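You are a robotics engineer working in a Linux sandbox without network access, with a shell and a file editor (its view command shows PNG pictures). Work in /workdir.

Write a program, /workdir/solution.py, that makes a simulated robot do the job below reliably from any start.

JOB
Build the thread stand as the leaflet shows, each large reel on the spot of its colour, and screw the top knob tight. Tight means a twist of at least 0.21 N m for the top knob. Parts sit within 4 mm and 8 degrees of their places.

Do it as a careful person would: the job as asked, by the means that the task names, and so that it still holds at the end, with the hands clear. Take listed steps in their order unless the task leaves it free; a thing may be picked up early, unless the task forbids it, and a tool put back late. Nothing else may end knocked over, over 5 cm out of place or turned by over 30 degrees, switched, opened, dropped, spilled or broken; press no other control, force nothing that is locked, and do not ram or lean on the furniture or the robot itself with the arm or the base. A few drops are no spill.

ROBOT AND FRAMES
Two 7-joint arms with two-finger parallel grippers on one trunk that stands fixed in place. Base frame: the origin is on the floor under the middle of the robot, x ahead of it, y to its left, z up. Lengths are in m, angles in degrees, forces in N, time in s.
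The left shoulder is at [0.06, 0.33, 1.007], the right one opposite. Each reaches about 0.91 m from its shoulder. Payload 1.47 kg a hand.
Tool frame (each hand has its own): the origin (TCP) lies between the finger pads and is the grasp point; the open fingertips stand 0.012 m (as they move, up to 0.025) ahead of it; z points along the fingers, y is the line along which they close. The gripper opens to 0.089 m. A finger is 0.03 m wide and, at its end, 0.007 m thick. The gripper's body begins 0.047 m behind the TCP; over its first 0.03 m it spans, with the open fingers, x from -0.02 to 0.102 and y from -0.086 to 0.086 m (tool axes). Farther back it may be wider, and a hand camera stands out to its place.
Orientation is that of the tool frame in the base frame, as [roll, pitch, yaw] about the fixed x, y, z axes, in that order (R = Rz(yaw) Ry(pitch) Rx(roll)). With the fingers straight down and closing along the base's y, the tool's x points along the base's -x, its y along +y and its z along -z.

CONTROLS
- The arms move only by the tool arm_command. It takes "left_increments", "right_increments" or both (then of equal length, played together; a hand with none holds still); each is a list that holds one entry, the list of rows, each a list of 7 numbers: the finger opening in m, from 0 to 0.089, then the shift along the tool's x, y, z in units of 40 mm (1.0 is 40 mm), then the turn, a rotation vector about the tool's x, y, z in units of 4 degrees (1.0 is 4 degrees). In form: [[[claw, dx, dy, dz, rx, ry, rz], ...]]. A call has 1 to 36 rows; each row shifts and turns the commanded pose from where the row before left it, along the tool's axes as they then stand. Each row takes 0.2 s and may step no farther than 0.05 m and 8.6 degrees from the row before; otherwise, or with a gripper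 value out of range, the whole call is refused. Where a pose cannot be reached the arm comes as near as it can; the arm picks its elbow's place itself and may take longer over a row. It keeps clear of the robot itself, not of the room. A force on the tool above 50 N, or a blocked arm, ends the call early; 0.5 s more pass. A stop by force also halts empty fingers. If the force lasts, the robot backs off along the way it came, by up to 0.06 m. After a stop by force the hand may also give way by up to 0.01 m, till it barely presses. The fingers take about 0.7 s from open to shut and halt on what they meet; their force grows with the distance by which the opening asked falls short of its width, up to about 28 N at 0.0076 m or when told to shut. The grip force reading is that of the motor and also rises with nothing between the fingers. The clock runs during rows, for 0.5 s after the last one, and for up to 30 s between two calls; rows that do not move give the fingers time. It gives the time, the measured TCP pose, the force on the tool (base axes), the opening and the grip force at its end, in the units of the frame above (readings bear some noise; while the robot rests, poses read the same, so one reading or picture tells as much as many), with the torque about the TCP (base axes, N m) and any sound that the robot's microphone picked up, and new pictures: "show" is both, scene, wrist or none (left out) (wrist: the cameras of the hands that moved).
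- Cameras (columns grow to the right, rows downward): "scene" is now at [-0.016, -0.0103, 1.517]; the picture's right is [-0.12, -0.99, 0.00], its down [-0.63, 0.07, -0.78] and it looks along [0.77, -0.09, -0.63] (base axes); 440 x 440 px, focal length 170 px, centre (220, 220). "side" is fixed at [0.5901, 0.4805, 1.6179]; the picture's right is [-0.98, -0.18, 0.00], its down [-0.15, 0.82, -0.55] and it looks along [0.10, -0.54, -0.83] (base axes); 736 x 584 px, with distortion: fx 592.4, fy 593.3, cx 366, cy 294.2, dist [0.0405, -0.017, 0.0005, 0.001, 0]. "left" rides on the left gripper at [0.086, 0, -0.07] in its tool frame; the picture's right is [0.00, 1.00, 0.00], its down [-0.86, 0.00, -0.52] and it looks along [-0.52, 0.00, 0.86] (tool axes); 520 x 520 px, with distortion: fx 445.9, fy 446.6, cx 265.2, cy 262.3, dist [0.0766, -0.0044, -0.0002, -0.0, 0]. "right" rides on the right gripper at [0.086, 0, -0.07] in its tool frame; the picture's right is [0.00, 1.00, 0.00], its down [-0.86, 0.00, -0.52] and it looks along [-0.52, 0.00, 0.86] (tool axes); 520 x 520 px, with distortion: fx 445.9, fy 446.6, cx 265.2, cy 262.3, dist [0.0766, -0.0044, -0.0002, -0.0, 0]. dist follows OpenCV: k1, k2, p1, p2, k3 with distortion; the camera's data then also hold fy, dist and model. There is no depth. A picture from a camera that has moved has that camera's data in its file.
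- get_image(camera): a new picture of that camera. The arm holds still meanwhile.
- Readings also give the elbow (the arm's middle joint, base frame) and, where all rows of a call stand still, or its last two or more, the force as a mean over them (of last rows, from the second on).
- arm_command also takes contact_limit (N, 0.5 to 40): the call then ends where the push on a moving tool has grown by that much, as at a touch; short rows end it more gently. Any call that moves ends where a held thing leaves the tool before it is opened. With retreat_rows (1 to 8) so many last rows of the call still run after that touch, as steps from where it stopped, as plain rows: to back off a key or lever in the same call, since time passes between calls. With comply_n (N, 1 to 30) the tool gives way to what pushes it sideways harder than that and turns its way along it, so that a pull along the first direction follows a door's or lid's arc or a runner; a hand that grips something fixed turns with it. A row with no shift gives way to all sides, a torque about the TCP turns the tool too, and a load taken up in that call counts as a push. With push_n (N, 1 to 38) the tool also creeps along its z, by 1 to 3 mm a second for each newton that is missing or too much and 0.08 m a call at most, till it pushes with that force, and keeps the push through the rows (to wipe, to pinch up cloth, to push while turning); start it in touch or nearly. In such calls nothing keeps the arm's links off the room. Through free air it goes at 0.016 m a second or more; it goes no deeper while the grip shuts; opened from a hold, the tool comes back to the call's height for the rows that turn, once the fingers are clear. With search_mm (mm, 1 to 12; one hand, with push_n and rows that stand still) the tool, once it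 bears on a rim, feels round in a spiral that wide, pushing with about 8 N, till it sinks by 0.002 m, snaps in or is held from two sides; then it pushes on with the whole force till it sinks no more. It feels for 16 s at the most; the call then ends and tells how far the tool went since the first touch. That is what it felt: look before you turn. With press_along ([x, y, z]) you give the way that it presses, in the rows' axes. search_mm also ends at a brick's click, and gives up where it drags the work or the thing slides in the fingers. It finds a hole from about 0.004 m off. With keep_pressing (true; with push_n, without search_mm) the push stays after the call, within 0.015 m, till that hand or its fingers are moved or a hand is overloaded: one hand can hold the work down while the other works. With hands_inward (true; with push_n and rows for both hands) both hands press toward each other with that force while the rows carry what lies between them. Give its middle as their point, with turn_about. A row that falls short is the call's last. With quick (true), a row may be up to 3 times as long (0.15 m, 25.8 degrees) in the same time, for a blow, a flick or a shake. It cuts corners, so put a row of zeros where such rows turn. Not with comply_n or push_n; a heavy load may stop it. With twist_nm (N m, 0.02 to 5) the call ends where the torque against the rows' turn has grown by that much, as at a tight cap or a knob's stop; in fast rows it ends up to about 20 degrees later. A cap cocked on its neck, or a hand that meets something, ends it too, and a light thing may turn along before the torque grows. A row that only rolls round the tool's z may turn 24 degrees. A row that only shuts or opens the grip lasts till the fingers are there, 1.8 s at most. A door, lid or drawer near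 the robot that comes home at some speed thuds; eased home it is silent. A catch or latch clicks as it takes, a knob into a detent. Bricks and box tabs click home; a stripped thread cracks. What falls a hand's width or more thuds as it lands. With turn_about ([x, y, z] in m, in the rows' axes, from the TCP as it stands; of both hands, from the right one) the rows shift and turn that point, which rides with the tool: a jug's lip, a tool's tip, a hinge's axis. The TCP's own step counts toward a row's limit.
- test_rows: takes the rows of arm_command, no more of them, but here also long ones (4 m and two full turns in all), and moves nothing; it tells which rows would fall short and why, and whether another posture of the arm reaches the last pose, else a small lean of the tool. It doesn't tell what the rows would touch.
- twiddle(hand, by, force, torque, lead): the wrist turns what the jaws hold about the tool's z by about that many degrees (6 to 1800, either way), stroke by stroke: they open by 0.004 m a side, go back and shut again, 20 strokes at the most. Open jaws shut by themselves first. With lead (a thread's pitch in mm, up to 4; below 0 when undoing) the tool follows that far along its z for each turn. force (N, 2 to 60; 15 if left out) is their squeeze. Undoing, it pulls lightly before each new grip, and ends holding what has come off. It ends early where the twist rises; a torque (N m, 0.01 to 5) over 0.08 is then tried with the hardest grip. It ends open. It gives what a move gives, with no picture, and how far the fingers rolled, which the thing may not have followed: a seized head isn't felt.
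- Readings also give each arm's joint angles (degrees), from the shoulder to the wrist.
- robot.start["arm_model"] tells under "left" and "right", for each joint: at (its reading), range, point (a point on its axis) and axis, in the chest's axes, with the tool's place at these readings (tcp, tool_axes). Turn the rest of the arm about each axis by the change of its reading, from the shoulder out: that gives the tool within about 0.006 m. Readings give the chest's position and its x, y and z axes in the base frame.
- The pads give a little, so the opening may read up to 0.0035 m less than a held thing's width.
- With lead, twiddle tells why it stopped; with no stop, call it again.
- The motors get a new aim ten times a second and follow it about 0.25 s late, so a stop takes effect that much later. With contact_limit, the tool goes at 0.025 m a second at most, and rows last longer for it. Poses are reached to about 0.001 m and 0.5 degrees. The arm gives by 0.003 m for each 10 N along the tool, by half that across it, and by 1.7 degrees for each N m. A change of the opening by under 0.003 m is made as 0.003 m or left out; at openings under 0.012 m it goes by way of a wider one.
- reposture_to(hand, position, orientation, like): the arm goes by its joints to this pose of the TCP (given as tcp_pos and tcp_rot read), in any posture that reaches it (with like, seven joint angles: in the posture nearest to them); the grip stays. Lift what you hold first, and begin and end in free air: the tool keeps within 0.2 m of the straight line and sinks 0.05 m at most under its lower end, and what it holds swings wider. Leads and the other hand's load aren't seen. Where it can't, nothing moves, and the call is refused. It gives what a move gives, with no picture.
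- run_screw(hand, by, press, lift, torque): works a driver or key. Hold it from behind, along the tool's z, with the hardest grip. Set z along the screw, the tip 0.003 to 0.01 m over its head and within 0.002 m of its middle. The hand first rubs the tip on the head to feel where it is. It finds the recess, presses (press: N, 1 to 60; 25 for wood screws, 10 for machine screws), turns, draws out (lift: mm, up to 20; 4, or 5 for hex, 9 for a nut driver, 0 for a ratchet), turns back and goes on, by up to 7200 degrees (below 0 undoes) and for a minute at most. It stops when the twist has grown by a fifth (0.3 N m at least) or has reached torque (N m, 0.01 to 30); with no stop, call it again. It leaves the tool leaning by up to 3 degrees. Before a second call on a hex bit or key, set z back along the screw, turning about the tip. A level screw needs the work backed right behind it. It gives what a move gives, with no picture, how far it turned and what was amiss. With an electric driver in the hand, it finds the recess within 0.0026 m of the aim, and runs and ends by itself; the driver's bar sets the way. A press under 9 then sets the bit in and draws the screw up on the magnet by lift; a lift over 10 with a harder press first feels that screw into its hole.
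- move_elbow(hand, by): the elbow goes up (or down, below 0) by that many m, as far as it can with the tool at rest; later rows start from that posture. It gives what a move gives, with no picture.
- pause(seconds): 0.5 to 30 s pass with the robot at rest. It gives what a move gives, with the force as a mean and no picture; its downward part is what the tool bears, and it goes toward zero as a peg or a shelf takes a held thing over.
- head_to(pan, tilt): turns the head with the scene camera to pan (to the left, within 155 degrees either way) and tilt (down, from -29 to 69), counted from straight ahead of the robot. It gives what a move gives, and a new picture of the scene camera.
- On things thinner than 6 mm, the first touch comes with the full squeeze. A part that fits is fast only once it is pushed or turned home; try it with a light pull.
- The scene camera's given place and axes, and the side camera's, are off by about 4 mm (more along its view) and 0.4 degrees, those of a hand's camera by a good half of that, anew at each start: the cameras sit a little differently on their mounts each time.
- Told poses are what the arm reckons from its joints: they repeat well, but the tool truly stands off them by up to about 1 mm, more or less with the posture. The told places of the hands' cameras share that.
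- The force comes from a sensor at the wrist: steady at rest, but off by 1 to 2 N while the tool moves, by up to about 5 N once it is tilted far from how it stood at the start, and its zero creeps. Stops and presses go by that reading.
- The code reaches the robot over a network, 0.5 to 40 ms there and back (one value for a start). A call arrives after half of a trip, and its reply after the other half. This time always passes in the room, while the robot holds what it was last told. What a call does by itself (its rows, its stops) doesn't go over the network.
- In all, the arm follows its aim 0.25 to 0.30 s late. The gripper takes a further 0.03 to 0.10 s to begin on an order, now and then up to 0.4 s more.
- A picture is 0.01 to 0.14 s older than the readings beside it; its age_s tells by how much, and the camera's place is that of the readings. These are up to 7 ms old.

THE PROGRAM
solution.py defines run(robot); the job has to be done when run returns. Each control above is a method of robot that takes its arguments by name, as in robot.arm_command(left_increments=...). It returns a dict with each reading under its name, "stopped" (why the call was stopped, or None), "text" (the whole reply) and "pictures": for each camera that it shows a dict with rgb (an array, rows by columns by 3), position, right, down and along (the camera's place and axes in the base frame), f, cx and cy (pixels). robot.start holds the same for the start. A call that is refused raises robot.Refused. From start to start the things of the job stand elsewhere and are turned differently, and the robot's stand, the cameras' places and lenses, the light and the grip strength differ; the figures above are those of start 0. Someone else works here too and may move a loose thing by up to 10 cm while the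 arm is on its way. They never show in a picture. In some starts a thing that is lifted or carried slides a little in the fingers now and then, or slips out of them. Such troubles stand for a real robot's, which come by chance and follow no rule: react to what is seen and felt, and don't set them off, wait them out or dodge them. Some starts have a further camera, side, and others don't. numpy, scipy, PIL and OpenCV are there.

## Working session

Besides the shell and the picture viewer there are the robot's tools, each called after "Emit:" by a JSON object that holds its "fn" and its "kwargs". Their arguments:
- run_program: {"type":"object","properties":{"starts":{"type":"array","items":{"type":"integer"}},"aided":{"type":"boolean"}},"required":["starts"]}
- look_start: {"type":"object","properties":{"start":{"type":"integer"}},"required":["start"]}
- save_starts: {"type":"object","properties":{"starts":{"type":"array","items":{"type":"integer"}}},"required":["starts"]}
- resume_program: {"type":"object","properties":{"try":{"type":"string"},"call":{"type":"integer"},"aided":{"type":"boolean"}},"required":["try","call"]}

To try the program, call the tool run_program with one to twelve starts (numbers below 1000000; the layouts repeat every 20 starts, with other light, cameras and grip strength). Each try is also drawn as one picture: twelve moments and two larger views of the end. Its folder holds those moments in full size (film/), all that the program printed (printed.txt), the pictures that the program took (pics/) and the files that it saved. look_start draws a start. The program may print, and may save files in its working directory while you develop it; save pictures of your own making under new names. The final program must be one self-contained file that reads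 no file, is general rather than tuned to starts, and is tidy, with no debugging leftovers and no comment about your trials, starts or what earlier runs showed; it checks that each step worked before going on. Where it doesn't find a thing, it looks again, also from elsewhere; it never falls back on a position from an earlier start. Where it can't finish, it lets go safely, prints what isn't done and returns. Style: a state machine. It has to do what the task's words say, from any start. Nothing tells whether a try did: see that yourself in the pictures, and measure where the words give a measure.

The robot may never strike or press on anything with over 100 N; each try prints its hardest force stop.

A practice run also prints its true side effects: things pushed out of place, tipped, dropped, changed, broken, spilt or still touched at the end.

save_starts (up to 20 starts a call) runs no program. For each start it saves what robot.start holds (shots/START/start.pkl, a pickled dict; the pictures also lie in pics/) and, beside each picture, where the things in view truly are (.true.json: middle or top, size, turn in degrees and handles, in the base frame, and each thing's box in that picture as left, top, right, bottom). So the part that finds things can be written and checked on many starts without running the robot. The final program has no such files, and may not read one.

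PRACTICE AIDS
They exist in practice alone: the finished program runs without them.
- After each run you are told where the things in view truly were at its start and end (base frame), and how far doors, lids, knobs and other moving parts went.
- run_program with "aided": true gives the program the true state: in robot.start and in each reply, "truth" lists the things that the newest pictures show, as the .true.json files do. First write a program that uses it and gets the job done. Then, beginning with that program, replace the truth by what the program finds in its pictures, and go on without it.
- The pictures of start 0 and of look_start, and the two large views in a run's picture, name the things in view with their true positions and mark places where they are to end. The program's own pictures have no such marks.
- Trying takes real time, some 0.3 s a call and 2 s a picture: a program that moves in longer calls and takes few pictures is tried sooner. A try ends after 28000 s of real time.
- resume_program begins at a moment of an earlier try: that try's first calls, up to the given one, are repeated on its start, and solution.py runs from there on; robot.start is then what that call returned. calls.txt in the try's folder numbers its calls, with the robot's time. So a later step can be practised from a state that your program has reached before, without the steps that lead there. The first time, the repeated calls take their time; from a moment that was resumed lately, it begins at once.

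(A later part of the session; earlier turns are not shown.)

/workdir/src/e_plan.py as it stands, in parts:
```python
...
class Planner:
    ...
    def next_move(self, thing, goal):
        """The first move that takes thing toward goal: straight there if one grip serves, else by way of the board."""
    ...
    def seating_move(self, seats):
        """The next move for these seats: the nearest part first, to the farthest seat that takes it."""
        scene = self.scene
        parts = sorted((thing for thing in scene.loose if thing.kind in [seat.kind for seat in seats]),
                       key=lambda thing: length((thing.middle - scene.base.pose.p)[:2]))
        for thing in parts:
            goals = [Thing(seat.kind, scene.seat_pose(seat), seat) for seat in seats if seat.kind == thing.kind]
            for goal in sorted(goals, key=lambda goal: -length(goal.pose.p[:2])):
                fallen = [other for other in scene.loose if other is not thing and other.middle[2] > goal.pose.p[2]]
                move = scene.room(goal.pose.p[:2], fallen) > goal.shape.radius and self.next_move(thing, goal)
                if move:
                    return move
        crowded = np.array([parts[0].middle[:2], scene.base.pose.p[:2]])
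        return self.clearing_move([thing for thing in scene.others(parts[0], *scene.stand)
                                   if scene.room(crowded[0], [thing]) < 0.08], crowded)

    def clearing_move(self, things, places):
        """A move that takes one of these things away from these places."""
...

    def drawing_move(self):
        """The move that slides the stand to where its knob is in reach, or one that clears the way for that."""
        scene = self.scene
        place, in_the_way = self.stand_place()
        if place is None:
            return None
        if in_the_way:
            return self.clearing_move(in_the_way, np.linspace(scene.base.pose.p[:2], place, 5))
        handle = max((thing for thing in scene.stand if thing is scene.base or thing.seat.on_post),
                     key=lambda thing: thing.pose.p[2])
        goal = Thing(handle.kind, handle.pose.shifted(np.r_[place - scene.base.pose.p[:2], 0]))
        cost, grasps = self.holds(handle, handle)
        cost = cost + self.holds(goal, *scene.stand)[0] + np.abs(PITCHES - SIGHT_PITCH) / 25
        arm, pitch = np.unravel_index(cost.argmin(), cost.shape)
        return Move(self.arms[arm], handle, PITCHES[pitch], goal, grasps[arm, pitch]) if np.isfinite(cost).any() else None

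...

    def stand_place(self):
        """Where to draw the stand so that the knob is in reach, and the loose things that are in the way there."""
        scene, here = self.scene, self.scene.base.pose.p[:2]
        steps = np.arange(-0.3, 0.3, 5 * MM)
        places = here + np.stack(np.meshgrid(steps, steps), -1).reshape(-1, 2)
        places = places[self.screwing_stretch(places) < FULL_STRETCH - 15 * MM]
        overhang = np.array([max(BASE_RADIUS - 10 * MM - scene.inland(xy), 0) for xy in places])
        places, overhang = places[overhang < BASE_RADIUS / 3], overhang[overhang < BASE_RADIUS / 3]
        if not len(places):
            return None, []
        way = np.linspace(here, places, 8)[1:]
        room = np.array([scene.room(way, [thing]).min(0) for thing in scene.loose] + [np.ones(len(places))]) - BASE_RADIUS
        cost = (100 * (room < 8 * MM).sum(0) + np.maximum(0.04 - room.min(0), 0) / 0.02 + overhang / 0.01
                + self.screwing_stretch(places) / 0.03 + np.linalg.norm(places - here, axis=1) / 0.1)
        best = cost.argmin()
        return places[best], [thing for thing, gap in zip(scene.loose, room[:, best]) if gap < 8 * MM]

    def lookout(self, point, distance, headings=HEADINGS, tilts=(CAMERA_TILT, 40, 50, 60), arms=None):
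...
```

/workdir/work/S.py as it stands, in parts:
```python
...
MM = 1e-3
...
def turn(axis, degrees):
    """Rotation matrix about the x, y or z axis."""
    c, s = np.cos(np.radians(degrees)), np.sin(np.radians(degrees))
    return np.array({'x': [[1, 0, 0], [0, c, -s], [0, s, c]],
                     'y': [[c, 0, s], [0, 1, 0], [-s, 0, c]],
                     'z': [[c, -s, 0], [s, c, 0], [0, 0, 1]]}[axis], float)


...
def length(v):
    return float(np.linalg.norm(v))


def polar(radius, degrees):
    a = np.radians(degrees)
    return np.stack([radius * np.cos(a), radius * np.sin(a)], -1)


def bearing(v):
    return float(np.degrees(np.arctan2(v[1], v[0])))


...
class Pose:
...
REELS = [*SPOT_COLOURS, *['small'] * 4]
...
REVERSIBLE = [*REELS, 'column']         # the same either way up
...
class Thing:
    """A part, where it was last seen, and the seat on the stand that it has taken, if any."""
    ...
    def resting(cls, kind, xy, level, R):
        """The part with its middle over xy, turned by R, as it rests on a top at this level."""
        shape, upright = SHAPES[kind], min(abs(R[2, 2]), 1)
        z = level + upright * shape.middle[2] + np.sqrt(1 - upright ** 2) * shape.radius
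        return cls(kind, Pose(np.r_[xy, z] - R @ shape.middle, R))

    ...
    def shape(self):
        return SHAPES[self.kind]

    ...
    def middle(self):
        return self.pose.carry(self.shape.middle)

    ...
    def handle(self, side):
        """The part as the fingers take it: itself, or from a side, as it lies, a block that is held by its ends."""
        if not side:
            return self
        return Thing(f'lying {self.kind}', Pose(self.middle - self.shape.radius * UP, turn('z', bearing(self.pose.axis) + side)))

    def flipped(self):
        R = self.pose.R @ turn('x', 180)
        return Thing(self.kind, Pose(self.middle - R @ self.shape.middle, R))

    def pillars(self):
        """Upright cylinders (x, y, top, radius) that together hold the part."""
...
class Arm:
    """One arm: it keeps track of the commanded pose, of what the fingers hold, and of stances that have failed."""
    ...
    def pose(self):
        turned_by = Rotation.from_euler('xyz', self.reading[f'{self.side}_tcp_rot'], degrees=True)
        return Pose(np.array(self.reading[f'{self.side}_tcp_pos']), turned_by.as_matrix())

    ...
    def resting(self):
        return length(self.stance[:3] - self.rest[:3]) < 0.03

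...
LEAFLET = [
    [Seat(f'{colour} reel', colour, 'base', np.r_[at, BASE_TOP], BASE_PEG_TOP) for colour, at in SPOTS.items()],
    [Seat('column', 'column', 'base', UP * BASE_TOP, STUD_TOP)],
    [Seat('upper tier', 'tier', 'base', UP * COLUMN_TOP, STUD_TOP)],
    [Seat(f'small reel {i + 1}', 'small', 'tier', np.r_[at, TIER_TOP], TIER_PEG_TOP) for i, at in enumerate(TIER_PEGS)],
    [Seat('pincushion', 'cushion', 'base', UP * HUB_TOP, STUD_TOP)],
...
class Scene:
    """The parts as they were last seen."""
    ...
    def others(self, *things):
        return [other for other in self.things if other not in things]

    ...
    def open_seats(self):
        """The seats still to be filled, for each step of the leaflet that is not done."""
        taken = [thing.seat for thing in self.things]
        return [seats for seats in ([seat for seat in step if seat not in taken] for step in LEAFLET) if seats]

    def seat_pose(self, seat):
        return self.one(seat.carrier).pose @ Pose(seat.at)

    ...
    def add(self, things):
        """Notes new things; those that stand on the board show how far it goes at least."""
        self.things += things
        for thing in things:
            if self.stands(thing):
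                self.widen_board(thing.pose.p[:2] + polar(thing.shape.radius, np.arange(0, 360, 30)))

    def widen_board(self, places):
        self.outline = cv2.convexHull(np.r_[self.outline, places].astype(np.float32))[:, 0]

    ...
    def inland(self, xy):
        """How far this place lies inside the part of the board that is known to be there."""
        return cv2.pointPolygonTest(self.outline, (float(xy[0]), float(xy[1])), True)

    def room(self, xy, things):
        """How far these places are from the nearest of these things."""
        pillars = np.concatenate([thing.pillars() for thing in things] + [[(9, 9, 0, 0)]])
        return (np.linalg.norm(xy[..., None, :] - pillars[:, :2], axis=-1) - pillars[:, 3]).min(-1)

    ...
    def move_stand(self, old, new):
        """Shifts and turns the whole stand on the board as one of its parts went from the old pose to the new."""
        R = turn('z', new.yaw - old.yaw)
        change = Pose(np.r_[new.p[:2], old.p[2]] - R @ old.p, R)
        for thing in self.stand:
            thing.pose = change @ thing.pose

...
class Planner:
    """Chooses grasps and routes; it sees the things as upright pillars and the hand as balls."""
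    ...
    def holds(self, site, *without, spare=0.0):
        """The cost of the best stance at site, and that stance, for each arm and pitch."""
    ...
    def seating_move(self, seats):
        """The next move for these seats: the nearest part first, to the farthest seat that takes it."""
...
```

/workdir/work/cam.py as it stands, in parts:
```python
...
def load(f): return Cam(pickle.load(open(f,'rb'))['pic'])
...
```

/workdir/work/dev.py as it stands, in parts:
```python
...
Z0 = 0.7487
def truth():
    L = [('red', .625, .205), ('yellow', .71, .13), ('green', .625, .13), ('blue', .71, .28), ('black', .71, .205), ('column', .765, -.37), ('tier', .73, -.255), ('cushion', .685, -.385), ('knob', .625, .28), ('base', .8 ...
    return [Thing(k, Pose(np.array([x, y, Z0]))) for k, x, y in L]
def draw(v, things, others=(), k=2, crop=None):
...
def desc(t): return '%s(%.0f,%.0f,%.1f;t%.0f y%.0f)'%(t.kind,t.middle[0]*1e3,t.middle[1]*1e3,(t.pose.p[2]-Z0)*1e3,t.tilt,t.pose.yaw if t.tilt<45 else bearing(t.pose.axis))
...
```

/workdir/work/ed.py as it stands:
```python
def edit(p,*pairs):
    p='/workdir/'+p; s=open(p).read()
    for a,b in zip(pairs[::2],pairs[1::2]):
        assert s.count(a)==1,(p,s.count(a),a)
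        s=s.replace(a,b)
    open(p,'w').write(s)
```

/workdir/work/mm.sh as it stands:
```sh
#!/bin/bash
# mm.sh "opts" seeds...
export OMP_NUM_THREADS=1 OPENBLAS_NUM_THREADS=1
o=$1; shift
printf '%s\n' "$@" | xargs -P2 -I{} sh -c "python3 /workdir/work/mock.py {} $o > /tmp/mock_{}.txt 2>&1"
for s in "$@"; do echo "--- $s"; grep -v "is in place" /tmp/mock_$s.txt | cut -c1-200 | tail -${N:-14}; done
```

```bash
cd /workdir && grep -E "^==|SETBACK" /tmp/mock/2/log.txt | grep -vE "== (grasp|carry|align|lower|release)" | cut -c1-170 | tail -42; tail -1 /tmp/mock/2/log.txt | cut -c1-700; echo; grep -E "^==|SETBACK" /tmp/mock/1/log.txt | grep -E "== (approach|rethink)|SETBACK" | cut -c1-170 | tail -42;  tail -1 /tmp/mock/1/log.txt | cut -c1-700
```

```text
== survey t91 
== examine t99 
== choose t99 
== approach t99 right red(626.7,206.5,749.2;t0.1 y0) pitch35 -> red reel red(586.4,-64.9,773.1;t0.0 y0)
== choose t124 right red(586.1,-64.3,773.0;t0.0 y-15) pitch35 -> red reel red(586.1,-64.4,773.1;t0.0 y0)
== approach t124 left black(711.7,206.3,749.1;t0.1 y-0) pitch47 -> black reel black(638.7,7.9,773.0;t0.0 y0)
== choose t152 left black(638.5,5.7,772.9;t0.0 y-15) pitch47 -> black reel black(638.5,5.7,773.0;t0.0 y0)
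== approach t152 left blue(711.7,281.1,749.0;t0.1 y-0) pitch35 -> blue reel blue(723.5,-21.9,772.9;t0.0 y-0)
== choose t179 left blue(722.7,-22.6,772.7;t0.0 y-60) pitch35 -> blue reel blue(722.7,-22.7,772.9;t0.0 y-0)
== approach t179 right tier(732.5,-254.8,748.4;t0.1 y0) pitch57 ->  tier(848.5,36.2,748.7;t0.0 y0)
   SETBACK the tier slipped out of the right hand
== recover t200 right tier(858.2,-68.9,825.9;t0.1 y-0) pitch57 ->  tier(848.5,36.2,748.7;t0.0 y0)
== choose t201 
== survey t201 
== examine t209 
== choose t209 
== approach t209 right tier(858.1,-67.8,748.8;t0.1 y-0) pitch47 ->  tier(808.5,56.2,748.7;t0.0 y0)
== choose t229 right tier(808.1,56.2,749.5;t0.0 y-15) pitch47 ->  tier(808.5,56.2,748.7;t0.0 y0)
== rethink t229 
== choose t229 
== survey t229 
== examine t237 
== choose t237 
== rethink t237 
== choose t237 
== survey t237 
== survey t294 
== examine t302 
== choose t302 
== rethink t302 
== choose t302 
== survey t302 
== examine t309 
== choose t309 
== rethink t309 
== choose t309 
== survey t309 
== survey t364 
== examine t373 
== choose t373 
== rethink t373 
== finish t373 
END t377 ['base(662.4,-64.9,748.8;t0.0 y-0)', 'green(723.9,-109.5,772.8;t0.0 y0)', 'red(586.3,-64.8,772.8;t0.0 y-15)', 'blue(723.8,-20.2,772.8;t0.0 y-60)', 'black(638.9,7.4,772.8;t0.0 y-15)', 'knob(627.6,280.5,749.1;t0.1 y0)', 'cushion(687.4,-385.8,748.7;t0.1 y0)', 'column(767.4,-370.9,748.6;t0.0 y-0)', 'small(607.4,-385.7,748.7;t0.1 y-0)', 'small(607.5,-265.5,749.0;t0.2 y-0)', 'small(607.4,-204.8,748.9;t0.1 y0)', 'small(607.3,-326.0,748.9;t0.0 y-0)', 'tier(808.0,55.1,749.2;t0.1 y-15)', 'yellow(788.8,-177.4,766.1;t90.0 y120)']

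== approach t24 right base(802.0,-50.0,749.1;t0.0 y0) pitch47 ->  base(662.0,-65.0,749.1;t0.0 y0)
== approach t47 right green(626.9,130.7,749.1;t0.1 y0) pitch57 -> green reel green(723.3,-108.9,773.1;t0.0 y-0)
   SETBACK the green slipped out of the right hand
== approach t82 left green(664.3,39.0,791.8;t90.2 y-72) pitch0 ->  green(661.5,138.8,767.1;t90.0 y-120)
   SETBACK the green slipped out of the left hand
== approach t119 left green(667.2,101.5,767.4;t89.7 y-79) pitch-90 ->  green(650.7,64.6,767.1;t90.0 y150)
== approach t144 right green(651.0,65.1,765.5;t89.8 y150) pitch47 ->  green(629.0,77.1,749.1;t0.0 y0)
== approach t171 right green(628.7,76.8,750.8;t0.1 y30) pitch20 -> green reel green(723.5,-111.1,772.6;t0.0 y-0)
   SETBACK the green does not go down to its place
== approach t269 right green(789.7,-142.9,749.0;t0.3 y15) pitch35 -> green reel green(723.5,-109.1,772.2;t0.0 y0)
   SETBACK the green does not go down to its place
== approach t361 right green(788.9,-143.2,749.5;t0.0 y15) pitch47 -> green reel green(722.4,-107.9,772.2;t0.0 y0)
   SETBACK the green does not go down to its place
== approach t453 right green(788.9,-143.0,751.0;t0.1 y30) pitch57 -> green reel green(722.9,-108.3,772.3;t0.0 y0)
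   SETBACK the green does not go down to its place
== approach t543 right green(789.6,-142.8,750.7;t0.1 y30) pitch47 -> green reel green(722.7,-108.4,772.6;t0.0 y-0)
   SETBACK the green does not go down to its place
== approach t645 right green(789.1,-142.8,750.9;t0.1 y60) pitch35 -> green reel green(721.9,-107.7,772.6;t0.0 y0)
   SETBACK the green does not go down to its place
== approach t733 right green(789.1,-142.7,749.6;t0.1 y75) pitch20 -> green reel green(721.3,-107.6,772.7;t0.0 y-0)
== approach t822 right yellow(711.7,131.1,748.1;t0.1 y0) pitch47 -> yellow reel yellow(638.5,-136.8,772.7;t0.0 y0)
== approach t846 right red(627.2,203.6,748.5;t0.1 y-0) pitch35 -> red reel red(586.0,-64.5,772.6;t0.0 y-0)
   SETBACK the red slipped out of the right hand
== approach t875 right red(616.9,136.9,749.0;t0.0 y-0) pitch35 -> red reel red(586.5,-65.9,772.6;t0.0 y-0)
== approach t903 left black(711.3,206.6,748.6;t0.1 y-0) pitch47 -> black reel black(638.3,8.3,772.5;t0.0 y0)
   SETBACK the black slipped out of the left hand
== approach t931 left black(694.1,155.4,748.3;t0.0 y0) pitch47 -> black reel black(639.1,6.4,772.5;t0.0 y-0)
== approach t954 left blue(712.6,279.1,748.6;t0.1 y0) pitch35 -> blue reel blue(723.7,-21.8,772.4;t0.0 y-0)
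== approach t979 right tier(731.9,-254.3,748.1;t0.0 y-0) pitch57 ->  tier(808.9,77.1,748.4;t0.0 y0)
   SETBACK the tier slipped out of the right hand
== approach t1008 right tier(854.5,-234.1,748.4;t0.2 y5) pitch35 ->  tier(848.9,-322.9,748.4;t0.0 y0)
== rethink t1025 
== rethink t1034 
== rethink t1102 
== rethink t1108 
== rethink t1178 
END t1183 ['base(662.3,-66.5,748.3;t0.0 y0)', 'yellow(638.8,-138.8,772.3;t0.0 y-15)', 'blue(723.8,-21.9,772.3;t0.0 y-60)', 'knob(627.3,280.2,748.5;t0.1 y-0)', 'cushion(686.8,-385.4,748.1;t0.0 y0)', 'column(767.0,-370.4,747.9;t0.0 y0)', 'small(606.8,-385.3,748.1;t0.1 y0)', 'small(607.2,-264.8,748.3;t0.2 y0)', 'small(607.1,-204.8,748.3;t0.1 y0)', 'small(607.0,-325.3,748.4;t0.1 y0)', 'red(586.2,-66.5,772.3;t0.0 y-15)', 'black(638.7,5.7,772.3;t0.0 y-15)', 'tier(848.6,-323.5,748.6;t0.0 y5)', 'green(776.7,-135.9,761.6;t85.3 y34)']
```

```bash
cd /workdir && grep -n "tilt" work/mock.py | cut -c1-260; cat > work/t47.py <<'EOF'
"""plan for the END scene of a log: t47.py log"""
import sys,re; sys.path.insert(0,'/workdir/work')
from dev import *
st=pickle.load(open(sorted(glob.glob('/workdir/shots/*/start.pkl'))[0],'rb'))
class R: start=st
def scene_of(line):
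    sc=Scene(); sc.level=Z0; seats={s.kind:s for step in LEAFLET for s in step}
    for k,x,y,z,t,yaw in re.findall(r"(\w+)\(([-\d.]+),([-\d.]+),([-\d.]+);t([\d.]+) y([-\d]+)\)",line):
        x,y,z,t,yaw=map(float,(x,y,z,t,yaw)); th=Thing(k,Pose(np.array([x,y,z])*MM,turn('z',yaw)@turn('y',t)))
        if t<5 and z>765 and k in seats: th.seat=seats[k]
        sc.add([th])
    sc.widen_board(np.array([(.571,-.477),(.571,.379),(.91,.379),(.91,-.477)]))
    return sc
if __name__=='__main__':
    sc=scene_of([l for l in open(sys.argv[1]) if l.startswith('END')][0])
    P=Planner(sc,[Arm(R,'left'),Arm(R,'right')]); w=time.time()
    t=[t for t in sc.loose if t.toppled][0]; print(desc(t))
    for side in (0,90,-90):
        for way in (t,t.flipped()):
            print(side,np.round(P.holds(way.handle(side),t)[0],1).tolist())
    m=P.seating_move(sc.open_seats()[0]); print(m and (m.arm.side,desc(m.thing),m.pitch,m.side,desc(m.goal),np.round(m.stance,3)),time.time()-w)
EOF
python3 work/t47.py /tmp/mock/2/log.txt | sed 's/inf/-/g' | cut -c1-300
```

```text
82:        if t.kind == 'column' and t.tilt > 150:
86:        low = t.middle[2] - abs(t.pose.axis[2]) * t.shape.middle[2] - np.sqrt(max(0, 1 - t.pose.axis[2] ** 2)) * t.shape.radius * (t.tilt > 10)
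87:        xy = t.pose.p[:2] if t.tilt < 10 else t.middle[:2]
88:        if t.tilt < 10:
107:                if (d < R - (o.tilt > 10) * (4e-3 + 9e-3 * (abs(o.pose.axis @ P.R[:, 1]) > .9))).any(): return o.kind
117:            R = turn('z', t.pose.yaw) if t.tilt < 30 else turn('z', bearing(t.pose.axis)) @ turn('y', 90) if t.tilt < 150 else turn('x', 180)
yellow(776,-156,17.4;t90 y120)
0 [[-, -, -, -, -, -, -, -, -, -, -, -, -, -, -, -, -, -, -, -, -, -, -, -], [-, -, -, -, -, -, -, -, -, -, -, -, -, -, -, -, -, -, -, -, -, -, -, -]]
0 [[-, -, -, -, -, -, -, -, -, -, -, -, -, -, -, -, -, -, -, -, -, -, -, -], [-, -, -, -, -, -, -, -, -, -, -, -, -, -, -, -, -, -, -, -, -, -, -, -]]
90 [[-, -, -, -, -, -, -, -, -, -, -, -, -, -, -, -, -, -, -, -, -, -, -, -], [-, -, -, -, -, -, -, -, -, -, -, -, -, -, -, -, -, -, -, -, -, -, -, -]]
90 [[-, -, -, -, -, -, -, -, -, -, -, -, -, -, -, -, -, -, -, -, -, -, -, -], [-, -, -, -, -, -, -, -, -, -, -, -, -, -, -, -, -, -, -, -, -, -, -, -]]
-90 [[-, -, -, -, -, -, -, -, -, -, -, -, -, -, -, -, -, -, -, -, -, -, -, -], [-, -, -, -, -, -, -, -, -, -, -, -, -, -, -, -, -, -, -, -, -, -, -, -]]
-90 [[-, -, -, -, -, -, -, -, -, -, -, -, -, -, -, -, -, -, -, -, -, -, -, -], [-, -, -, -, -, -, -, -, -, -, -, -, -, -, -, -, -, -, -, -, -, -, -, -]]
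None 6.529428482055664
```

```bash
cd /workdir && sed -n 78,100p work/mock.py | cut -c1-240; cat > /tmp/e3.py <<'EOF'
import sys; sys.path.insert(0,'/workdir/work')
from ed import edit
edit('src/e_plan.py',
'''        crowded = np.array([parts[0].middle[:2], scene.base.pose.p[:2]])
        return self.clearing_move([thing for thing in scene.others(parts[0], *scene.stand)
                                   if scene.room(crowded[0], [thing]) < 0.08], crowded)
''',
'''        return self.freeing_move(parts[0])

    def can_take(self, thing, *without):
        return np.isfinite(self.holds(thing, thing, *without)[0]).any()

    def freeing_move(self, thing):
        """A move that takes the stand, or a loose neighbour, away from a part that is hemmed in."""
        scene, crowded = self.scene, np.array([thing.middle[:2], self.scene.base.pose.p[:2]])
        neighbours = [other for other in scene.others(thing, *scene.stand) if scene.room(crowded[0], [other]) < 0.08]
        move = None if self.can_take(thing, *neighbours) else self.drawing_move(away_from=thing)
        return move or self.clearing_move(neighbours, crowded)
''',
'''    def drawing_move(self):
        """The move that slides the stand to where its knob is in reach, or one that clears the way for that."""
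        scene = self.scene
        place, in_the_way = self.stand_place()
        if place is None:
''',
'''    def frees(self, thing, place):
        """Whether thing could be taken if the stand were at this place."""
        base, here = self.scene.base, self.scene.base.pose
        farther = length(place - thing.middle[:2]) - length((here.p - thing.middle)[:2])
        self.scene.move_stand(here, Pose(np.r_[place, here.p[2]], here.R))
        free = farther > 30 * MM and self.can_take(thing)
        self.scene.move_stand(base.pose, here)
        return free

    def drawing_move(self, away_from=None):
        """The move that slides the stand to where its knob is in reach, or one that clears the way for that."""
        scene, places = self.scene, self.stand_places()
        if away_from:
            places = (option for option in places[::5] if self.frees(away_from, option[0]))
        place, in_the_way = next(iter(places), (None, None))
        if place is None:
''',
'''    def stand_place(self):
        """Where to draw the stand so that the knob is in reach, and the loose things that are in the way there."""
''',
'''    def stand_places(self):
        """The places for the stand at which the knob is in reach, the best first, each with the things in the way."""
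''',
'''        if not len(places):
            return None, []
''', '',
'''        best = cost.argmin()
        return places[best], [thing for thing, gap in zip(scene.loose, room[:, best]) if gap < 8 * MM]
''',
'''        return [(places[i], list(itertools.compress(scene.loose, room[:, i] < 8 * MM))) for i in cost.argsort()]
''')
EOF
python3 /tmp/e3.py && ./build.sh && python3 work/t47.py /tmp/mock/2/log.txt | tail -1; python3 work/t47.py /tmp/mock/1/log.txt | tail -1
cat > work/t48.py <<'EOF'
"""planner coverage for fallen parts: t48.py seed0 count"""
import sys; sys.path.insert(0,'/workdir/work')
from dev import *
st=pickle.load(open(sorted(glob.glob('/workdir/shots/*/start.pkl'))[0],'rb'))
class R: start=st
def make(seed):
    rng=np.random.default_rng(seed); sc=Scene(); sc.level=Z0; T=truth(); sc.add(sorted(T,key=lambda t:t.kind!='base'))
    sc.widen_board(np.array([(.571,-.477),(.571,.379),(.91,.379),(.91,-.477)]))
    sc.base.pose=Pose(np.array([.665+rng.normal(0,.004),-.07+rng.normal(0,.005),Z0]))
    order=['green','yellow','red','black','blue','column','tier','small','small','small','small','cushion','knob']
    k=rng.choice([0,1,2,3,4,5,5,7,8,9,10,11,12])
    pick=lambda kind:min([t for t in sc.loose if t.kind==kind],key=lambda t:length(t.middle-sc.base.middle))
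    for kind in order[:k]:
        t=pick(kind); s=[s for s in sc.open_seats()[0] if s.kind==kind][0]; t.pose,t.seat=sc.seat_pose(s),s
    t=pick(order[k]); home=t.middle[:2]
    while True:
        xy=sc.base.pose.p[:2]+polar(rng.uniform(.115,.19),bearing(home-sc.base.pose.p[:2])+rng.normal(0,45))
        n=Thing.resting(t.kind,xy,Z0,turn('z',rng.uniform(-180,180))@turn('y',90))
        if sc.inland(xy)>.012 and (sc.room(n.pillars()[:,:2],sc.others(t))-n.shape.radius*.9>0).all(): break
    t.pose=n.pose
    return sc,t
if __name__=='__main__':
  for seed in ([int(a) for a in sys.argv[2:]] if sys.argv[1]=='s' else range(int(sys.argv[1]),int(sys.argv[1])+int(sys.argv[2]))):
    sc,t=make(seed); P=Planner(sc,[Arm(R,'left'),Arm(R,'right')]); d=desc(t); out=[]; w=time.time(); gap=(sc.room(t.pillars()[:,:2],[sc.base])-t.shape.radius).min()
    for _ in range(8):
        m=P.seating_move(sc.open_seats()[0]) if t.kind not in REELS else P.seating_move([s for s in sc.open_seats()[0] if s.kind==t.kind]) if False else None
        if t.kind in REELS:
            seats=[s for s in sc.open_seats()[0] if s.kind==t.kind]; lo=Scene.loose
            m=P.next_move(t,Thing(t.kind,sc.seat_pose(seats[0]),seats[0])) or P.freeing_move(t)
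        if not m: out.append('STUCK'); break
        if m.thing in sc.stand: sc.move_stand(m.thing.pose,m.goal.pose); out.append('draw(%.0f,%.0f)'%tuple(sc.base.pose.p[:2]*1e3)); continue
        m.thing.pose,m.thing.seat=m.goal.pose,m.goal.seat
        out.append(('seat' if m.goal.seat else 'lay' if m.goal.lying else 'stand')+('' if m.thing is t else ':'+m.thing.kind)+('S' if m.side else ''))
        if t.seat: break
    print(seed,d,'gap%.0f'%(gap*1e3),' '.join(out),'%.0fs'%(time.time()-w),flush=True)
EOF
export OMP_NUM_THREADS=1; (timeout 540 python3 work/t48.py 0 40 > /tmp/c1.txt 2>&1 &) ; timeout 540 python3 work/t48.py 100 40 > /tmp/c2.txt 2>&1; sleep 2; cat /tmp/c1.txt /tmp/c2.txt
```

```text
        out.append((s.base.pose.p[:2], Z0 + STUD_TOP - (.004 if t.kind == 'knob' else 0), top, {'tier': .9e-3, 'knob': 1.2e-3}.get(t.kind, 1.5e-3), seat))
        return out
    def support(s, t):
        """the z of t's lowest point at rest, and the target that it is on"""
        if t.kind == 'column' and t.tilt > 150:
            t.pose = t.flipped().pose
            for h in s.held:
                if s.held[h] is t: s.grip[h] = s.true(h).inverse() @ t.pose
        low = t.middle[2] - abs(t.pose.axis[2]) * t.shape.middle[2] - np.sqrt(max(0, 1 - t.pose.axis[2] ** 2)) * t.shape.radius * (t.tilt > 10)
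        xy = t.pose.p[:2] if t.tilt < 10 else t.middle[:2]
        if t.tilt < 10:
            for tg in s.targets(t):
                if length(xy - tg[0]) < tg[3] or (getattr(t, 'on', None) is tg[4] and low < tg[1]):
                    t.on = tg[4] if low < tg[1] else None
                    return low, (tg[1] if t.kind == 'knob' and not s.threaded else tg[2]), tg
        t.on = None
        z = Z0 if s.on_board(xy) else Z0 - .009 if xy[0] > .53 else 0
        for o in s.things:
            if o is not t:
                for x, y, top, r in o.pillars():
                    if length(xy - (x, y)) < r + t.shape.radius - .001: z = max(z, top)
        return low, z, None
    def hand_hits(s, h):
2018 solution.py
('right', 'base(662,-65,0.1;t0 y0)', np.float64(47.0), 0, 'base(637,-25,0.1;t0 y0)', array([ 0.655, -0.065,  0.888,  0.   , 47.   ])) 7.2362282276153564
('left', 'base(662,-66,-0.4;t0 y0)', np.float64(47.0), 0, 'base(657,119,-0.4;t0 y0)', array([ 0.655, -0.066,  0.887,  0.   , 47.   ])) 6.820293664932251
0 blue(772,80,18.0;t90 y-179) gap52 stand seat 4s
1 green(655,73,18.0;t90 y-71) gap-2 lay stand seat 8s
2 column(811,-149,15.0;t90 y-126) gap44 stand seat 4s
3 red(703,73,18.0;t90 y-24) gap33 stand seat 5s
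4 knob(774,-25,13.7;t90 y-44) gap0 draw(667,-211) lay stand seat 19s
5 column(809,-73,15.0;t90 y143) gap6 draw(637,143) stand seat 11s
6 knob(778,32,13.7;t90 y48) gap17 layS stand seat 12s
7 small(661,-219,14.0;t90 y-80) gap19 stand seat 5s
8 red(831,-99,18.0;t90 y-39) gap36 layS stand seat 10s
9 yellow(669,111,18.0;t90 y-170) gap54 stand seat 4s
10 small(740,-220,14.0;t90 y-27) gap38 lay stand seat 10s
11 small(613,-172,14.0;t90 y161) gap1 draw(665,137) stand seat 13s
12 green(787,46,18.0;t90 y143) gap41 stand seat 4s
13 green(634,71,18.0;t90 y148) gap25 stand seat 5s
14 yellow(751,84,18.0;t90 y17) gap44 stand seat 4s
15 column(795,-137,15.0;t90 y101) gap15 layS stand seat 10s
16 small(795,-117,14.0;t90 y-172) gap11 draw(668,138) stand seat 12s
17 column(805,-131,15.0;t90 y-17) gap1 draw(664,147) stand seat 11s
18 cushion(744,-218,27.0;t90 y-9) gap24 lay stand seat 10s
19 blue(758,81,18.0;t90 y-68) gap41 stand seat 4s
20 cushion(722,-206,27.0;t90 y-154) gap23 lay stand seat 9s
21 column(817,11,15.0;t90 y-113) gap27 draw(666,143) stand seat 11s
22 knob(589,64,13.7;t90 y-162) gap38 stand seat 6s
23 black(655,81,18.0;t90 y-54) gap12 stand seat 5s
24 small(601,-205,14.0;t90 y25) gap25 stand seat 6s
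25 black(687,71,18.0;t90 y-110) gap1 stand seat 5s
26 column(823,-113,15.0;t90 y17) gap23 lay stand seat 8s
27 knob(714,114,13.7;t90 y-115) gap60 lay stand seat 11s
28 small(760,-212,14.0;t90 y115) gap43 layS stand seat 12s
29 red(638,63,18.0;t90 y-173) gap13 layS stand seat 10s
30 column(836,-118,15.0;t90 y88) gap48 STUCK 8s
31 small(693,-216,14.0;t90 y-166) gap32 stand seat 5s
32 column(786,-147,15.0;t90 y-163) gap7 draw(664,134) stand seat 11s
33 small(716,-237,14.0;t90 y-107) gap43 stand seat 6s
100 yellow(607,97,18.0;t90 y68) gap37 stand seat 5s
101 yellow(734,62,18.0;t90 y152) gap37 stand seat 4s
102 black(748,52,18.0;t90 y-13) gap9 layS stand seat 9s
103 small(769,-226,14.0;t90 y-143) gap61 stand seat 5s
104 black(730,91,18.0;t90 y52) gap29 stand seat 4s
105 small(603,-204,14.0;t90 y-106) gap22 stand seat 6s
106 red(591,60,18.0;t90 y-130) gap23 stand seat 4s
107 small(793,-152,14.0;t90 y-120) gap28 stand seat 5s
108 red(584,37,18.0;t90 y-153) gap16 stand seat 5s
109 column(778,-152,15.0;t90 y-110) gap14 stand seat 4s
110 red(784,27,18.0;t90 y135) gap30 stand seat 4s
111 small(646,-238,14.0;t90 y-141) gap37 stand seat 6s
112 small(637,-241,14.0;t90 y-67) gap47 stand seat 5s
113 small(758,-203,14.0;t90 y180) gap36 stand seat 6s
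114 green(619,72,18.0;t90 y141) gap10 stand seat 4s
115 black(693,95,18.0;t90 y-138) gap40 stand seat 5s
116 red(653,116,18.0;t90 y35) gap54 stand seat 5s
117 red(670,76,18.0;t90 y-71) gap2 stand seat 4s
118 column(783,-182,15.0;t90 y-8) gap23 stand:tier layS stand seat 18s
119 small(642,-185,14.0;t90 y-171) gap4 draw(667,134) stand seat 14s
120 small(799,-156,14.0;t90 y23) gap39 draw(662,120) stand seat 13s
121 green(666,75,18.0;t90 y-103) gap7 lay stand seat 8s
122 small(751,-152,14.0;t90 y41) gap3 draw(668,143) stand seat 14s
123 cushion(750,-233,27.0;t90 y115) gap39 lay stand seat 10s
124 small(721,-234,14.0;t90 y158) gap44 stand seat 5s
125 blue(819,-26,18.0;t90 y-64) gap51 stand seat 5s
126 small(757,-228,14.0;t90 y-75) gap52 lay stand seat 10s
127 column(808,-190,15.0;t90 y109) gap43 layS stand seat 10s
128 cushion(805,-122,27.0;t90 y31) gap5 STUCK 8s
129 small(707,-256,14.0;t90 y105) gap50 stand seat 5s
130 small(646,-209,14.0;t90 y-16) gap26 stand seat 6s
131 small(726,-235,14.0;t90 y49) gap58 stand seat 6s
132 red(755,58,18.0;t90 y169) gap26 stand seat 4s
133 black(835,-88,18.0;t90 y27) gap38 stand seat 4s
134 column(789,-90,15.0;t90 y-112) gap-0 draw(664,155) lay stand seat 15s
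135 black(699,112,18.0;t90 y133) gap50 stand seat 5s
136 yellow(603,51,18.0;t90 y2) gap14 stand seat 5s
137 small(796,-144,14.0;t90 y108) gap24 layS stand seat 12s
138 column(820,-101,15.0;t90 y-85) gap40 STUCK 8s
139 small(788,-194,14.0;t90 y-135) gap54 stand seat 5s
```

```bash
cd /workdir && cat > /tmp/e4.py <<'EOF'
import sys; sys.path.insert(0,'/workdir/work')
from ed import edit
edit('src/e_plan.py',
'''        return np.isfinite(self.holds(thing, thing, *without)[0]).any()
''',
'''        sides = (0, 90, -90) if thing.lying else (0,)
        return any(np.isfinite(self.holds(thing.handle(side), thing, *without)[0]).any() for side in sides)
''')
edit('work/mock.py', "if t.kind == 'column' and t.tilt > 150:", "if t.kind in REVERSIBLE and t.tilt > 150:")
EOF
python3 /tmp/e4.py && ./build.sh; export OMP_NUM_THREADS=1; python3 work/t48.py s 30 128 138;  (timeout 480 python3 work/t48.py 200 60 > /tmp/c1.txt 2>&1 &) ; timeout 480 python3 work/t48.py 300 60 > /tmp/c2.txt 2>&1; sleep 2; cat /tmp/c1.txt /tmp/c2.txt | wc -l;  cat /tmp/c1.txt /tmp/c2.txt | grep -E "STUCK|draw|:|rror"
```

```text
2019 solution.py
30 column(836,-118,15.0;t90 y88) gap48 draw(666,104) layS stand seat 17s
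128 cushion(805,-122,27.0;t90 y31) gap5 STUCK 8s
138 column(820,-101,15.0;t90 y-85) gap40 draw(668,107) layS stand seat 16s
106
200 blue(586,28,18.0;t90 y18) gap1 STUCK 49s
201 cushion(830,-101,27.0;t90 y7) gap15 draw(668,-203) lay stand seat 16s
205 column(802,-117,15.0;t90 y-41) gap3 draw(664,149) stand seat 10s
209 column(813,-183,15.0;t90 y-13) gap41 stand:tier lay stand seat 14s
210 small(758,-182,14.0;t90 y112) gap15 draw(666,97) stand seat 12s
228 black(804,-19,18.0;t90 y-141) gap4 draw(632,-72) lay stand seat 15s
232 small(810,-80,14.0;t90 y8) gap10 draw(664,-172) lay stand seat 18s
235 small(818,-55,14.0;t90 y98) gap24 draw(666,-184) layS stand seat 20s
303 column(808,-184,15.0;t90 y124) gap37 stand:tier layS lay stand seat 19s
313 yellow(786,-144,18.0;t90 y-63) gap6 draw(665,71) layS stand seat 15s
315 column(837,-55,15.0;t90 y75) gap44 draw(667,115) layS stand seat 15s
318 black(854,-86,18.0;t90 y76) gap64 draw(667,111) layS stand seat 16s
319 red(783,-3,18.0;t90 y-53) gap14 draw(631,-74) stand seat 12s
326 column(782,-169,15.0;t90 y-55) gap1 draw(665,144) stand seat 12s
331 knob(766,32,13.7;t90 y-19) gap17 draw(667,-245) lay stand seat 21s
335 small(758,-181,14.0;t90 y-67) gap13 draw(667,111) stand seat 14s
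349 column(837,-3,15.0;t90 y5) gap39 draw(666,134) stand seat 11s
354 column(830,-10,15.0;t90 y99) gap61 draw(658,117) layS stand seat 16s
```

```bash
cd /workdir && cat > /tmp/e5.py <<'EOF'
import sys; sys.path.insert(0,'/workdir/work')
from ed import edit
edit('src/e_plan.py',
'''        move = None if self.can_take(thing, *neighbours) else self.drawing_move(away_from=thing)
        return move or self.clearing_move(neighbours, crowded)
''',
'''        clearing = self.clearing_move(neighbours, crowded)
        if clearing and self.can_take(thing, *neighbours):
            return clearing
        return self.drawing_move(away_from=thing) or clearing
''')
EOF
python3 /tmp/e5.py && ./build.sh; export OMP_NUM_THREADS=1; python3 work/t48.py s 128 200 209; N=9 timeout 520 work/mm.sh "slip=0.25" 1 2; for s in 1 2; do tail -3 /tmp/mock_$s.txt | cut -c1-200; done
```

```text
2021 solution.py
128 cushion(805,-122,27.0;t90 y31) gap5 STUCK 8s
200 blue(586,28,18.0;t90 y18) gap1 STUCK 48s
209 column(813,-183,15.0;t90 y-13) gap41 stand:tier lay stand seat 15s
--- 1
MOCK t98 dropped green(676.1,54.8,766.7;t90.0 y101)
Setback: the green slipped out of the left hand
MOCK t434 slip small
MOCK t434 dropped small(576.1,-216.2,762.7;t90.0 y10)
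Setback: the small slipped out of the right hand
The top knob is tight.
The stand is built; its knob takes 0.33 N m.
END t646 calls 482
RESULT seed 1 OK wall 155
--- 2
MOCK t742 COLLISION left cushion None
Setback: the fingers did not get the cushion
Setback: the fingers did not get the cushion
Setback: the fingers did not get the cushion
Setback: the fingers did not get the cushion
MOCK t802 COLLISION right cushion None
Not done: top knob
END t807 calls 625
RESULT seed 2 FAIL knob(668.9,259.8,748.7;t0.0 y-3) wall 193
The stand is built; its knob takes 0.33 N m.
END t646 calls 482
RESULT seed 1 OK wall 155
Not done: top knob
END t807 calls 625
RESULT seed 2 FAIL knob(668.9,259.8,748.7;t0.0 y-3) wall 193
```

```bash
cd /workdir && grep -v "is in place" /tmp/mock_2.txt | cut -c1-150 | tail -32;  grep -E "^==|SETBACK" /tmp/mock/2/log.txt | grep -E "== (approach|rethink|find)|SETBACK" | cut -c1-170 | tail -36
```

```text
MOCK t528 dropped knob(669.9,274.7,748.7;t0.0 y6)
Setback: the knob slipped out of the left hand
MOCK t551 slip knob
MOCK t551 dropped knob(668.9,259.8,748.7;t0.0 y-3)
Setback: the knob slipped out of the left hand
Setback: the fingers did not get the cushion
MOCK t578 COLLISION right cushion None
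Setback: the fingers did not get the cushion
MOCK t596 COLLISION left cushion None
Setback: the fingers did not get the cushion
Setback: the fingers did not get the cushion
MOCK t627 COLLISION right cushion None
Setback: the fingers did not get the cushion
MOCK t645 COLLISION left cushion None
Setback: the fingers did not get the cushion
Setback: the fingers did not get the cushion
MOCK t676 COLLISION right cushion None
Setback: the fingers did not get the cushion
MOCK t693 COLLISION left cushion None
Setback: the fingers did not get the cushion
Setback: the fingers did not get the cushion
MOCK t724 COLLISION right cushion None
Setback: the fingers did not get the cushion
MOCK t742 COLLISION left cushion None
Setback: the fingers did not get the cushion
Setback: the fingers did not get the cushion
Setback: the fingers did not get the cushion
Setback: the fingers did not get the cushion
MOCK t802 COLLISION right cushion None
Not done: top knob
END t807 calls 625
RESULT seed 2 FAIL knob(668.9,259.8,748.7;t0.0 y-3) wall 193
== approach t448 right small(606.6,-387.0,748.3;t0.1 y0) pitch20 -> small reel 3 small(618.7,144.3,862.4;t0.0 y-0)
== approach t480 right cushion(687.5,-385.3,748.5;t0.0 y0) pitch47 -> pincushion cushion(666.4,143.2,885.3;t0.0 y0)
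== approach t510 left knob(626.7,281.4,748.7;t0.1 y-0) pitch0 -> top knob knob(665.7,144.1,921.4;t0.0 y0)
   SETBACK the knob slipped out of the left hand
== approach t537 left knob(672.1,273.7,748.7;t0.0 y-0) pitch0 -> top knob knob(666.3,142.0,921.4;t0.0 y-0)
   SETBACK the knob slipped out of the left hand
== approach t561 right cushion(666.3,142.5,885.4;t0.0 y46) pitch47 ->  cushion(661.3,-142.5,885.4;t0.0 y46)
   SETBACK the fingers did not get the cushion
== approach t579 left cushion(665.7,144.2,885.4;t0.0 y46) pitch47 ->  cushion(665.7,84.2,885.4;t0.0 y46)
   SETBACK the fingers did not get the cushion
== approach t596 left cushion(665.5,141.2,885.4;t0.0 y46) pitch47 ->  cushion(665.5,101.2,885.4;t0.0 y46)
   SETBACK the fingers did not get the cushion
== approach t611 right cushion(665.6,144.1,885.4;t0.0 y46) pitch57 ->  cushion(665.6,84.1,885.4;t0.0 y46)
   SETBACK the fingers did not get the cushion
== approach t627 left cushion(665.7,144.2,885.4;t0.0 y46) pitch57 ->  cushion(665.7,84.2,885.4;t0.0 y46)
   SETBACK the fingers did not get the cushion
== approach t645 left cushion(665.6,141.2,885.4;t0.0 y46) pitch57 ->  cushion(665.6,101.2,885.4;t0.0 y46)
   SETBACK the fingers did not get the cushion
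== approach t660 right cushion(665.6,144.0,885.4;t0.0 y46) pitch35 ->  cushion(665.6,84.0,885.4;t0.0 y46)
   SETBACK the fingers did not get the cushion
== approach t676 left cushion(665.7,144.3,885.4;t0.0 y46) pitch35 ->  cushion(665.7,-140.7,885.4;t0.0 y46)
   SETBACK the fingers did not get the cushion
== approach t694 left cushion(665.6,141.1,885.4;t0.0 y46) pitch35 ->  cushion(665.6,101.1,885.4;t0.0 y46)
   SETBACK the fingers did not get the cushion
== approach t708 right cushion(665.7,144.1,885.4;t0.0 y46) pitch47 ->  cushion(665.7,-140.9,885.4;t0.0 y46)
   SETBACK the fingers did not get the cushion
== approach t725 left cushion(665.6,144.1,885.4;t0.0 y46) pitch47 ->  cushion(665.6,84.1,885.4;t0.0 y46)
   SETBACK the fingers did not get the cushion
== approach t742 left cushion(665.6,141.2,885.4;t0.0 y46) pitch47 ->  cushion(665.6,101.2,885.4;t0.0 y46)
   SETBACK the fingers did not get the cushion
== approach t757 left cushion(665.6,144.1,885.4;t0.0 y46) pitch20 ->  cushion(665.6,84.1,885.4;t0.0 y46)
   SETBACK the fingers did not get the cushion
== approach t772 left cushion(665.6,141.2,885.4;t0.0 y46) pitch20 ->  cushion(665.6,101.2,885.4;t0.0 y46)
   SETBACK the fingers did not get the cushion
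== approach t786 right cushion(665.6,144.1,885.4;t0.0 y46) pitch57 ->  cushion(665.6,-145.9,885.4;t0.0 y46)
   SETBACK the fingers did not get the cushion
```

```bash
cd /workdir && sed -n 108,185p work/mock.py | cut -c1-250; grep -A14 "== approach t561" /tmp/mock/2/log.txt | cut -c1-200
```

```text
        o = 'left' if h == 'right' else 'right'; B2 = hand_balls(s.gap[o]); C2 = s.true(o).carry(B2[:, :3])
        if (np.linalg.norm(C[:, None] - C2, axis=-1) < R[:, None] + B2[:, 3]).any(): return 'other hand'
    def settle(s, t, fell=False):
        low, z, tg = s.support(t)
        if tg and not (fell and low > tg[1] + .01):
            yaw = s.base.pose.yaw + round((t.pose.yaw - s.base.pose.yaw) / 90) * 90 if t.kind == 'tier' else t.pose.yaw
            t.pose = Pose(np.r_[tg[0], z], turn('z', yaw)); t.seat = tg[4] if t.kind != 'knob' or s.threaded else None; return
        xy = t.middle[:2]
        if low - z < .015 and abs(z - Z0) < .01 or z == 0 or t.kind in ('tier', 'cushion', 'knob'):
            R = turn('z', t.pose.yaw) if t.tilt < 30 else turn('z', bearing(t.pose.axis)) @ turn('y', 90) if t.tilt < 150 else turn('x', 180)
            t.pose = Thing.resting(t.kind, xy, Z0, R).pose
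            if z != Z0: s.shove(t, .12)
        else:
            t.pose = Thing.resting(t.kind, xy, Z0, turn('z', rng.uniform(0, 360)) @ turn('y', 90)).pose
            pil = np.concatenate([o.pillars() for o in s.things if o is not t]); pil = pil[(pil[:, 2] > Z0 + .026) & (pil[:, 3] != .0657)]
            if length(xy - s.base.pose.p[:2]) < .09 and (np.linalg.norm(t.pillars()[:, None, :2] - pil[:, :2], axis=-1) - pil[:, 3] - t.shape.radius).min() > 0: t.pose = t.pose.shifted(UP * BASE_TOP)
            else: s.shove(t, .12 if z > Z0 else .05)
        if low - z > .006 or z != Z0: s.note('dropped', desc(t))
    def fingers(s, h, want):
        t = s.held[h]
        if t and want > s.gap[h] + .001:
            s.held[h] = None
            if t is not s.base and not t.seat: s.settle(t)
        elif t: return
        elif want < s.gap[h] - .002:
            P = s.true(h); pad = P.carry(UP * .01)
            for t in sorted(s.things, key=lambda t: t.kind != 'knob'):
                a = t.pose.axis; near = t.pose.p + a * np.clip((pad - t.pose.p) @ a, 0, t.shape.top if t is s.base else t.shape.height); q = (near - pad) @ P.R
                if abs(q[0]) < .022 and abs(q[2]) < .026 and abs(q[1]) < s.gap[h] / 2 and want < t.shape.grip and not (t is s.base and any(o.seat and o.seat.on_post for o in s.things)):
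                    if t is not s.base and not t.seat: t.pose = t.pose.shifted(-q[1] * P.R[:, 1])
                    s.held[h] = t; s.grip[h] = P.inverse() @ t.pose; s.gap[h] = (t.shape.top if abs(s.grip[h].axis[1]) > .7 else t.shape.grip) - .001; s.t += .5
                    s.fate = rng.uniform(0, .4) if rng.random() < opt('slip') and t is not s.base else 9; s.slide = rng.uniform(0, .2) if rng.random() < opt('slide') else 9
                    return
        s.gap[h] = min(want, .0888)
    def put(s, h, P):
        old = s.aim[h]; s.aim[h] = P; t = s.held[h]
        if t and t.seat and (P.p - old.p)[2] > .002 and t.kind != 'knob': t.on, t.seat = t.seat, None
        if t is s.base or t and t.seat:
            for o in s.things:
                if o is s.base or o.seat: o.pose = o.pose.shifted((P.p - old.p) * (1, 1, 0))
        elif t: t.pose = s.true(h) @ s.grip[h]
    def arm_command(s, twist_nm=None, comply_n=None, turn_about=None, contact_limit=None, push_n=None, search_mm=None, press_along=None, show=None, **k):
        h = 'left' if 'left_increments' in k else 'right'; rows = k[h + '_increments'][0]; stopped = None
        if not 1 <= len(rows) <= 36: raise Refused('rows')
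        for r in rows:
            if length(r[1:4]) * .04 > .05 or (length(r[4:]) * 4 > 8.6 and length(r[4:6]) > 1e-6) or not 0 <= r[0] <= .089: raise Refused('row too long %s' % r)
        if not any(s.held.values()) and len(rows) > 5 and rng.random() < opt('mover'):
            t = rng.choice([o for o in s.things if not o.seat and (o is not s.base or opt('movebase'))]); s.shove(t, .1); s.note('moved', desc(t))
        if search_mm:
            t = s.held[h]; s.t += 8; s.note('search', t and np.round(min((tg[0] - t.pose.p[:2] for tg in s.targets(t)), key=length) * 1e3, 1))
            for tg in s.targets(t) if t else []:
                d = tg[0] - t.pose.p[:2]
                if length(d) < search_mm * 1e-3 + tg[3]: s.put(h, s.aim[h].shifted(np.r_[d, -.004 * (t.kind != 'knob')]))
            return s.reply('it sank and bears again')
        for r in rows:
            s.fingers(h, r[0]); A = s.aim[h]; B = s.step(A, r); d = length(B.p - A.p)
            s.t += max(.2, d / .025) if contact_limit else .2
            if not s.reach(h, B): s.note('fell short'); stopped = 'fell short'; break
            n = max(1, int(d / (.001 if contact_limit else .01)))
            q = C[h].track(s.q[h], [s.step(A, np.array(r) * k / 3) for k in (1, 2, 3)]); dq = np.abs(q - s.q[h]).max(); s.q[h] = q
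            if dq > 25: s.note('FASTJOINT', h, s.held[h] and s.held[h].kind, '%.0f' % dq, np.round(q))
            if ((q < C[h].range[:, 0] + 15) | (q > C[h].range[:, 1] - 15)).any(): s.note('LIMIT', h, s.held[h] and s.held[h].kind, np.round(q))
            for i in range(1, n + 1):
                s.put(h, s.step(A, np.array(r) * i / n) if i < n else B); t = s.held[h]
                hit = s.hand_hits(h) if d > 0 or length(r[4:]) > 0 else None
                if t and t is not s.base and not t.seat and d > 0:
                    low, z, _ = s.support(t)
                    if low < z - (.0003 if contact_limit else .002): hit = hit or 'seat'
                    s.fate -= d / n; s.slide -= d / n
                    if s.slide < 0 and low > z + .008:
                        s.slide = 9; s.note('slid', t.kind); c = Pose(UP * .01); s.grip[h] = (c @ Pose(np.zeros(3), turn('y', rng.normal(0, 4))) @ c.inverse() @ s.grip[h]).shifted(-rng.uniform(0, .004) * s.aim[h].R[2])
                    if s.fate < 0 and not contact_limit:
                        s.note('slip', t.kind); s.held[h] = None; s.gap[h] = 0.0; s.settle(t, True); stopped = 'the held thing left the tool'; break
                if hit and contact_limit:
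                    if hit != 'seat': s.note('touch', hit)
                    stopped = 'the force on the tool changed by as much as was asked'; break
                if hit: s.note('COLLISION', h, hit, t and t.kind)
            if stopped: break
== approach t561 right cushion(666.3,142.5,885.4;t0.0 y46) pitch47 ->  cushion(661.3,-142.5,885.4;t0.0 y46)
   #425 t563 cpu0.0 w0 arm_com l n4  -> p(632.9,260.8,1028.6) r(180.0,-31.0,0.0) gap88.8 F(0.0,0.0,0.0) T(0.00,0.00,0.00) J(10,-1,-3,120,-8,30,13) 
   #426 t566 cpu0.0 w0 repostu l n0  -> p(449.7,449.8,1100.4) r(180.0,-31.0,0.0) gap88.8 F(0.0,0.0,0.0) T(0.00,0.00,0.00) J(-24,-36,1,138,16,50,-30) 
   #427 t569 cpu0.0 w0 repostu r n0  -> p(661.3,137.6,1028.3) r(180.0,-47.0,45.0) gap65.0 F(0.0,0.0,0.0) T(0.00,0.00,0.00) J(31,30,8,88,9,16,-16) 
   #428 t570 cpu0.0 w0 arm_com r n2  -> p(661.3,137.6,1028.3) r(180.0,-47.0,45.0) gap66.0 F(0.0,0.0,0.0) T(0.00,0.00,0.00) J(31,30,8,88,9,16,-16) 
   #429 t571 cpu0.0 w0 arm_com r n3  -> p(660.9,137.3,1028.7) r(180.0,-47.0,45.0) gap66.0 F(0.0,0.0,0.0) T(0.00,0.00,0.00) J(31,30,8,88,9,16,-16) 
   #431 t572 cpu0.0 w0 arm_com r n4  -> p(660.9,137.5,967.7) r(180.0,-47.0,45.0) gap66.0 F(0.0,0.0,0.0) T(0.00,0.00,0.00) J(30,34,10,92,10,8,-18) 
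   #432 pic right cpu0.0
      fit tier(665.4,144.3,847.4;t0.0 y0) -> (665.7,144.2,848.3;t0.0 y0) s0.94 n110 v0.27
== grasp t572 right cushion(665.7,144.2,885.4;t0.0 y46) pitch47 ->  cushion(661.3,-142.5,885.4;t0.0 y46)
   #433 t573 cpu0.1 w0 arm_com r n2  -> p(660.6,138.6,967.9) r(180.0,-47.0,45.0) gap66.0 F(0.0,0.0,0.0) T(0.00,0.00,0.00) J(30,34,9,92,10,8,-18) 
   #434 t576 cpu0.0 w0 arm_com r n11 {'contact_limit': 4} -> p(660.1,138.8,916.6) r(180.0,-47.0,45.0) gap66.0 F(0.0,0.0,0.0) T(0.00,0.00,0.00) J(29,39,11,93,10,2,-20) 
   #435 t577 cpu0.0 w0 arm_com r n2  -> p(660.1,138.8,916.6) r(180.0,-47.0,45.0) gap32.0 F(0.0,0.0,0.0) T(0.00,0.00,0.00) J(29,39,11,93,10,2,-20) 
   SETBACK the fingers did not get the cushion
== recover t577 right cushion(665.7,144.2,885.4;t0.0 y46) pitch47 ->  cushion(661.3,-142.5,885.4;t0.0 y46)
```

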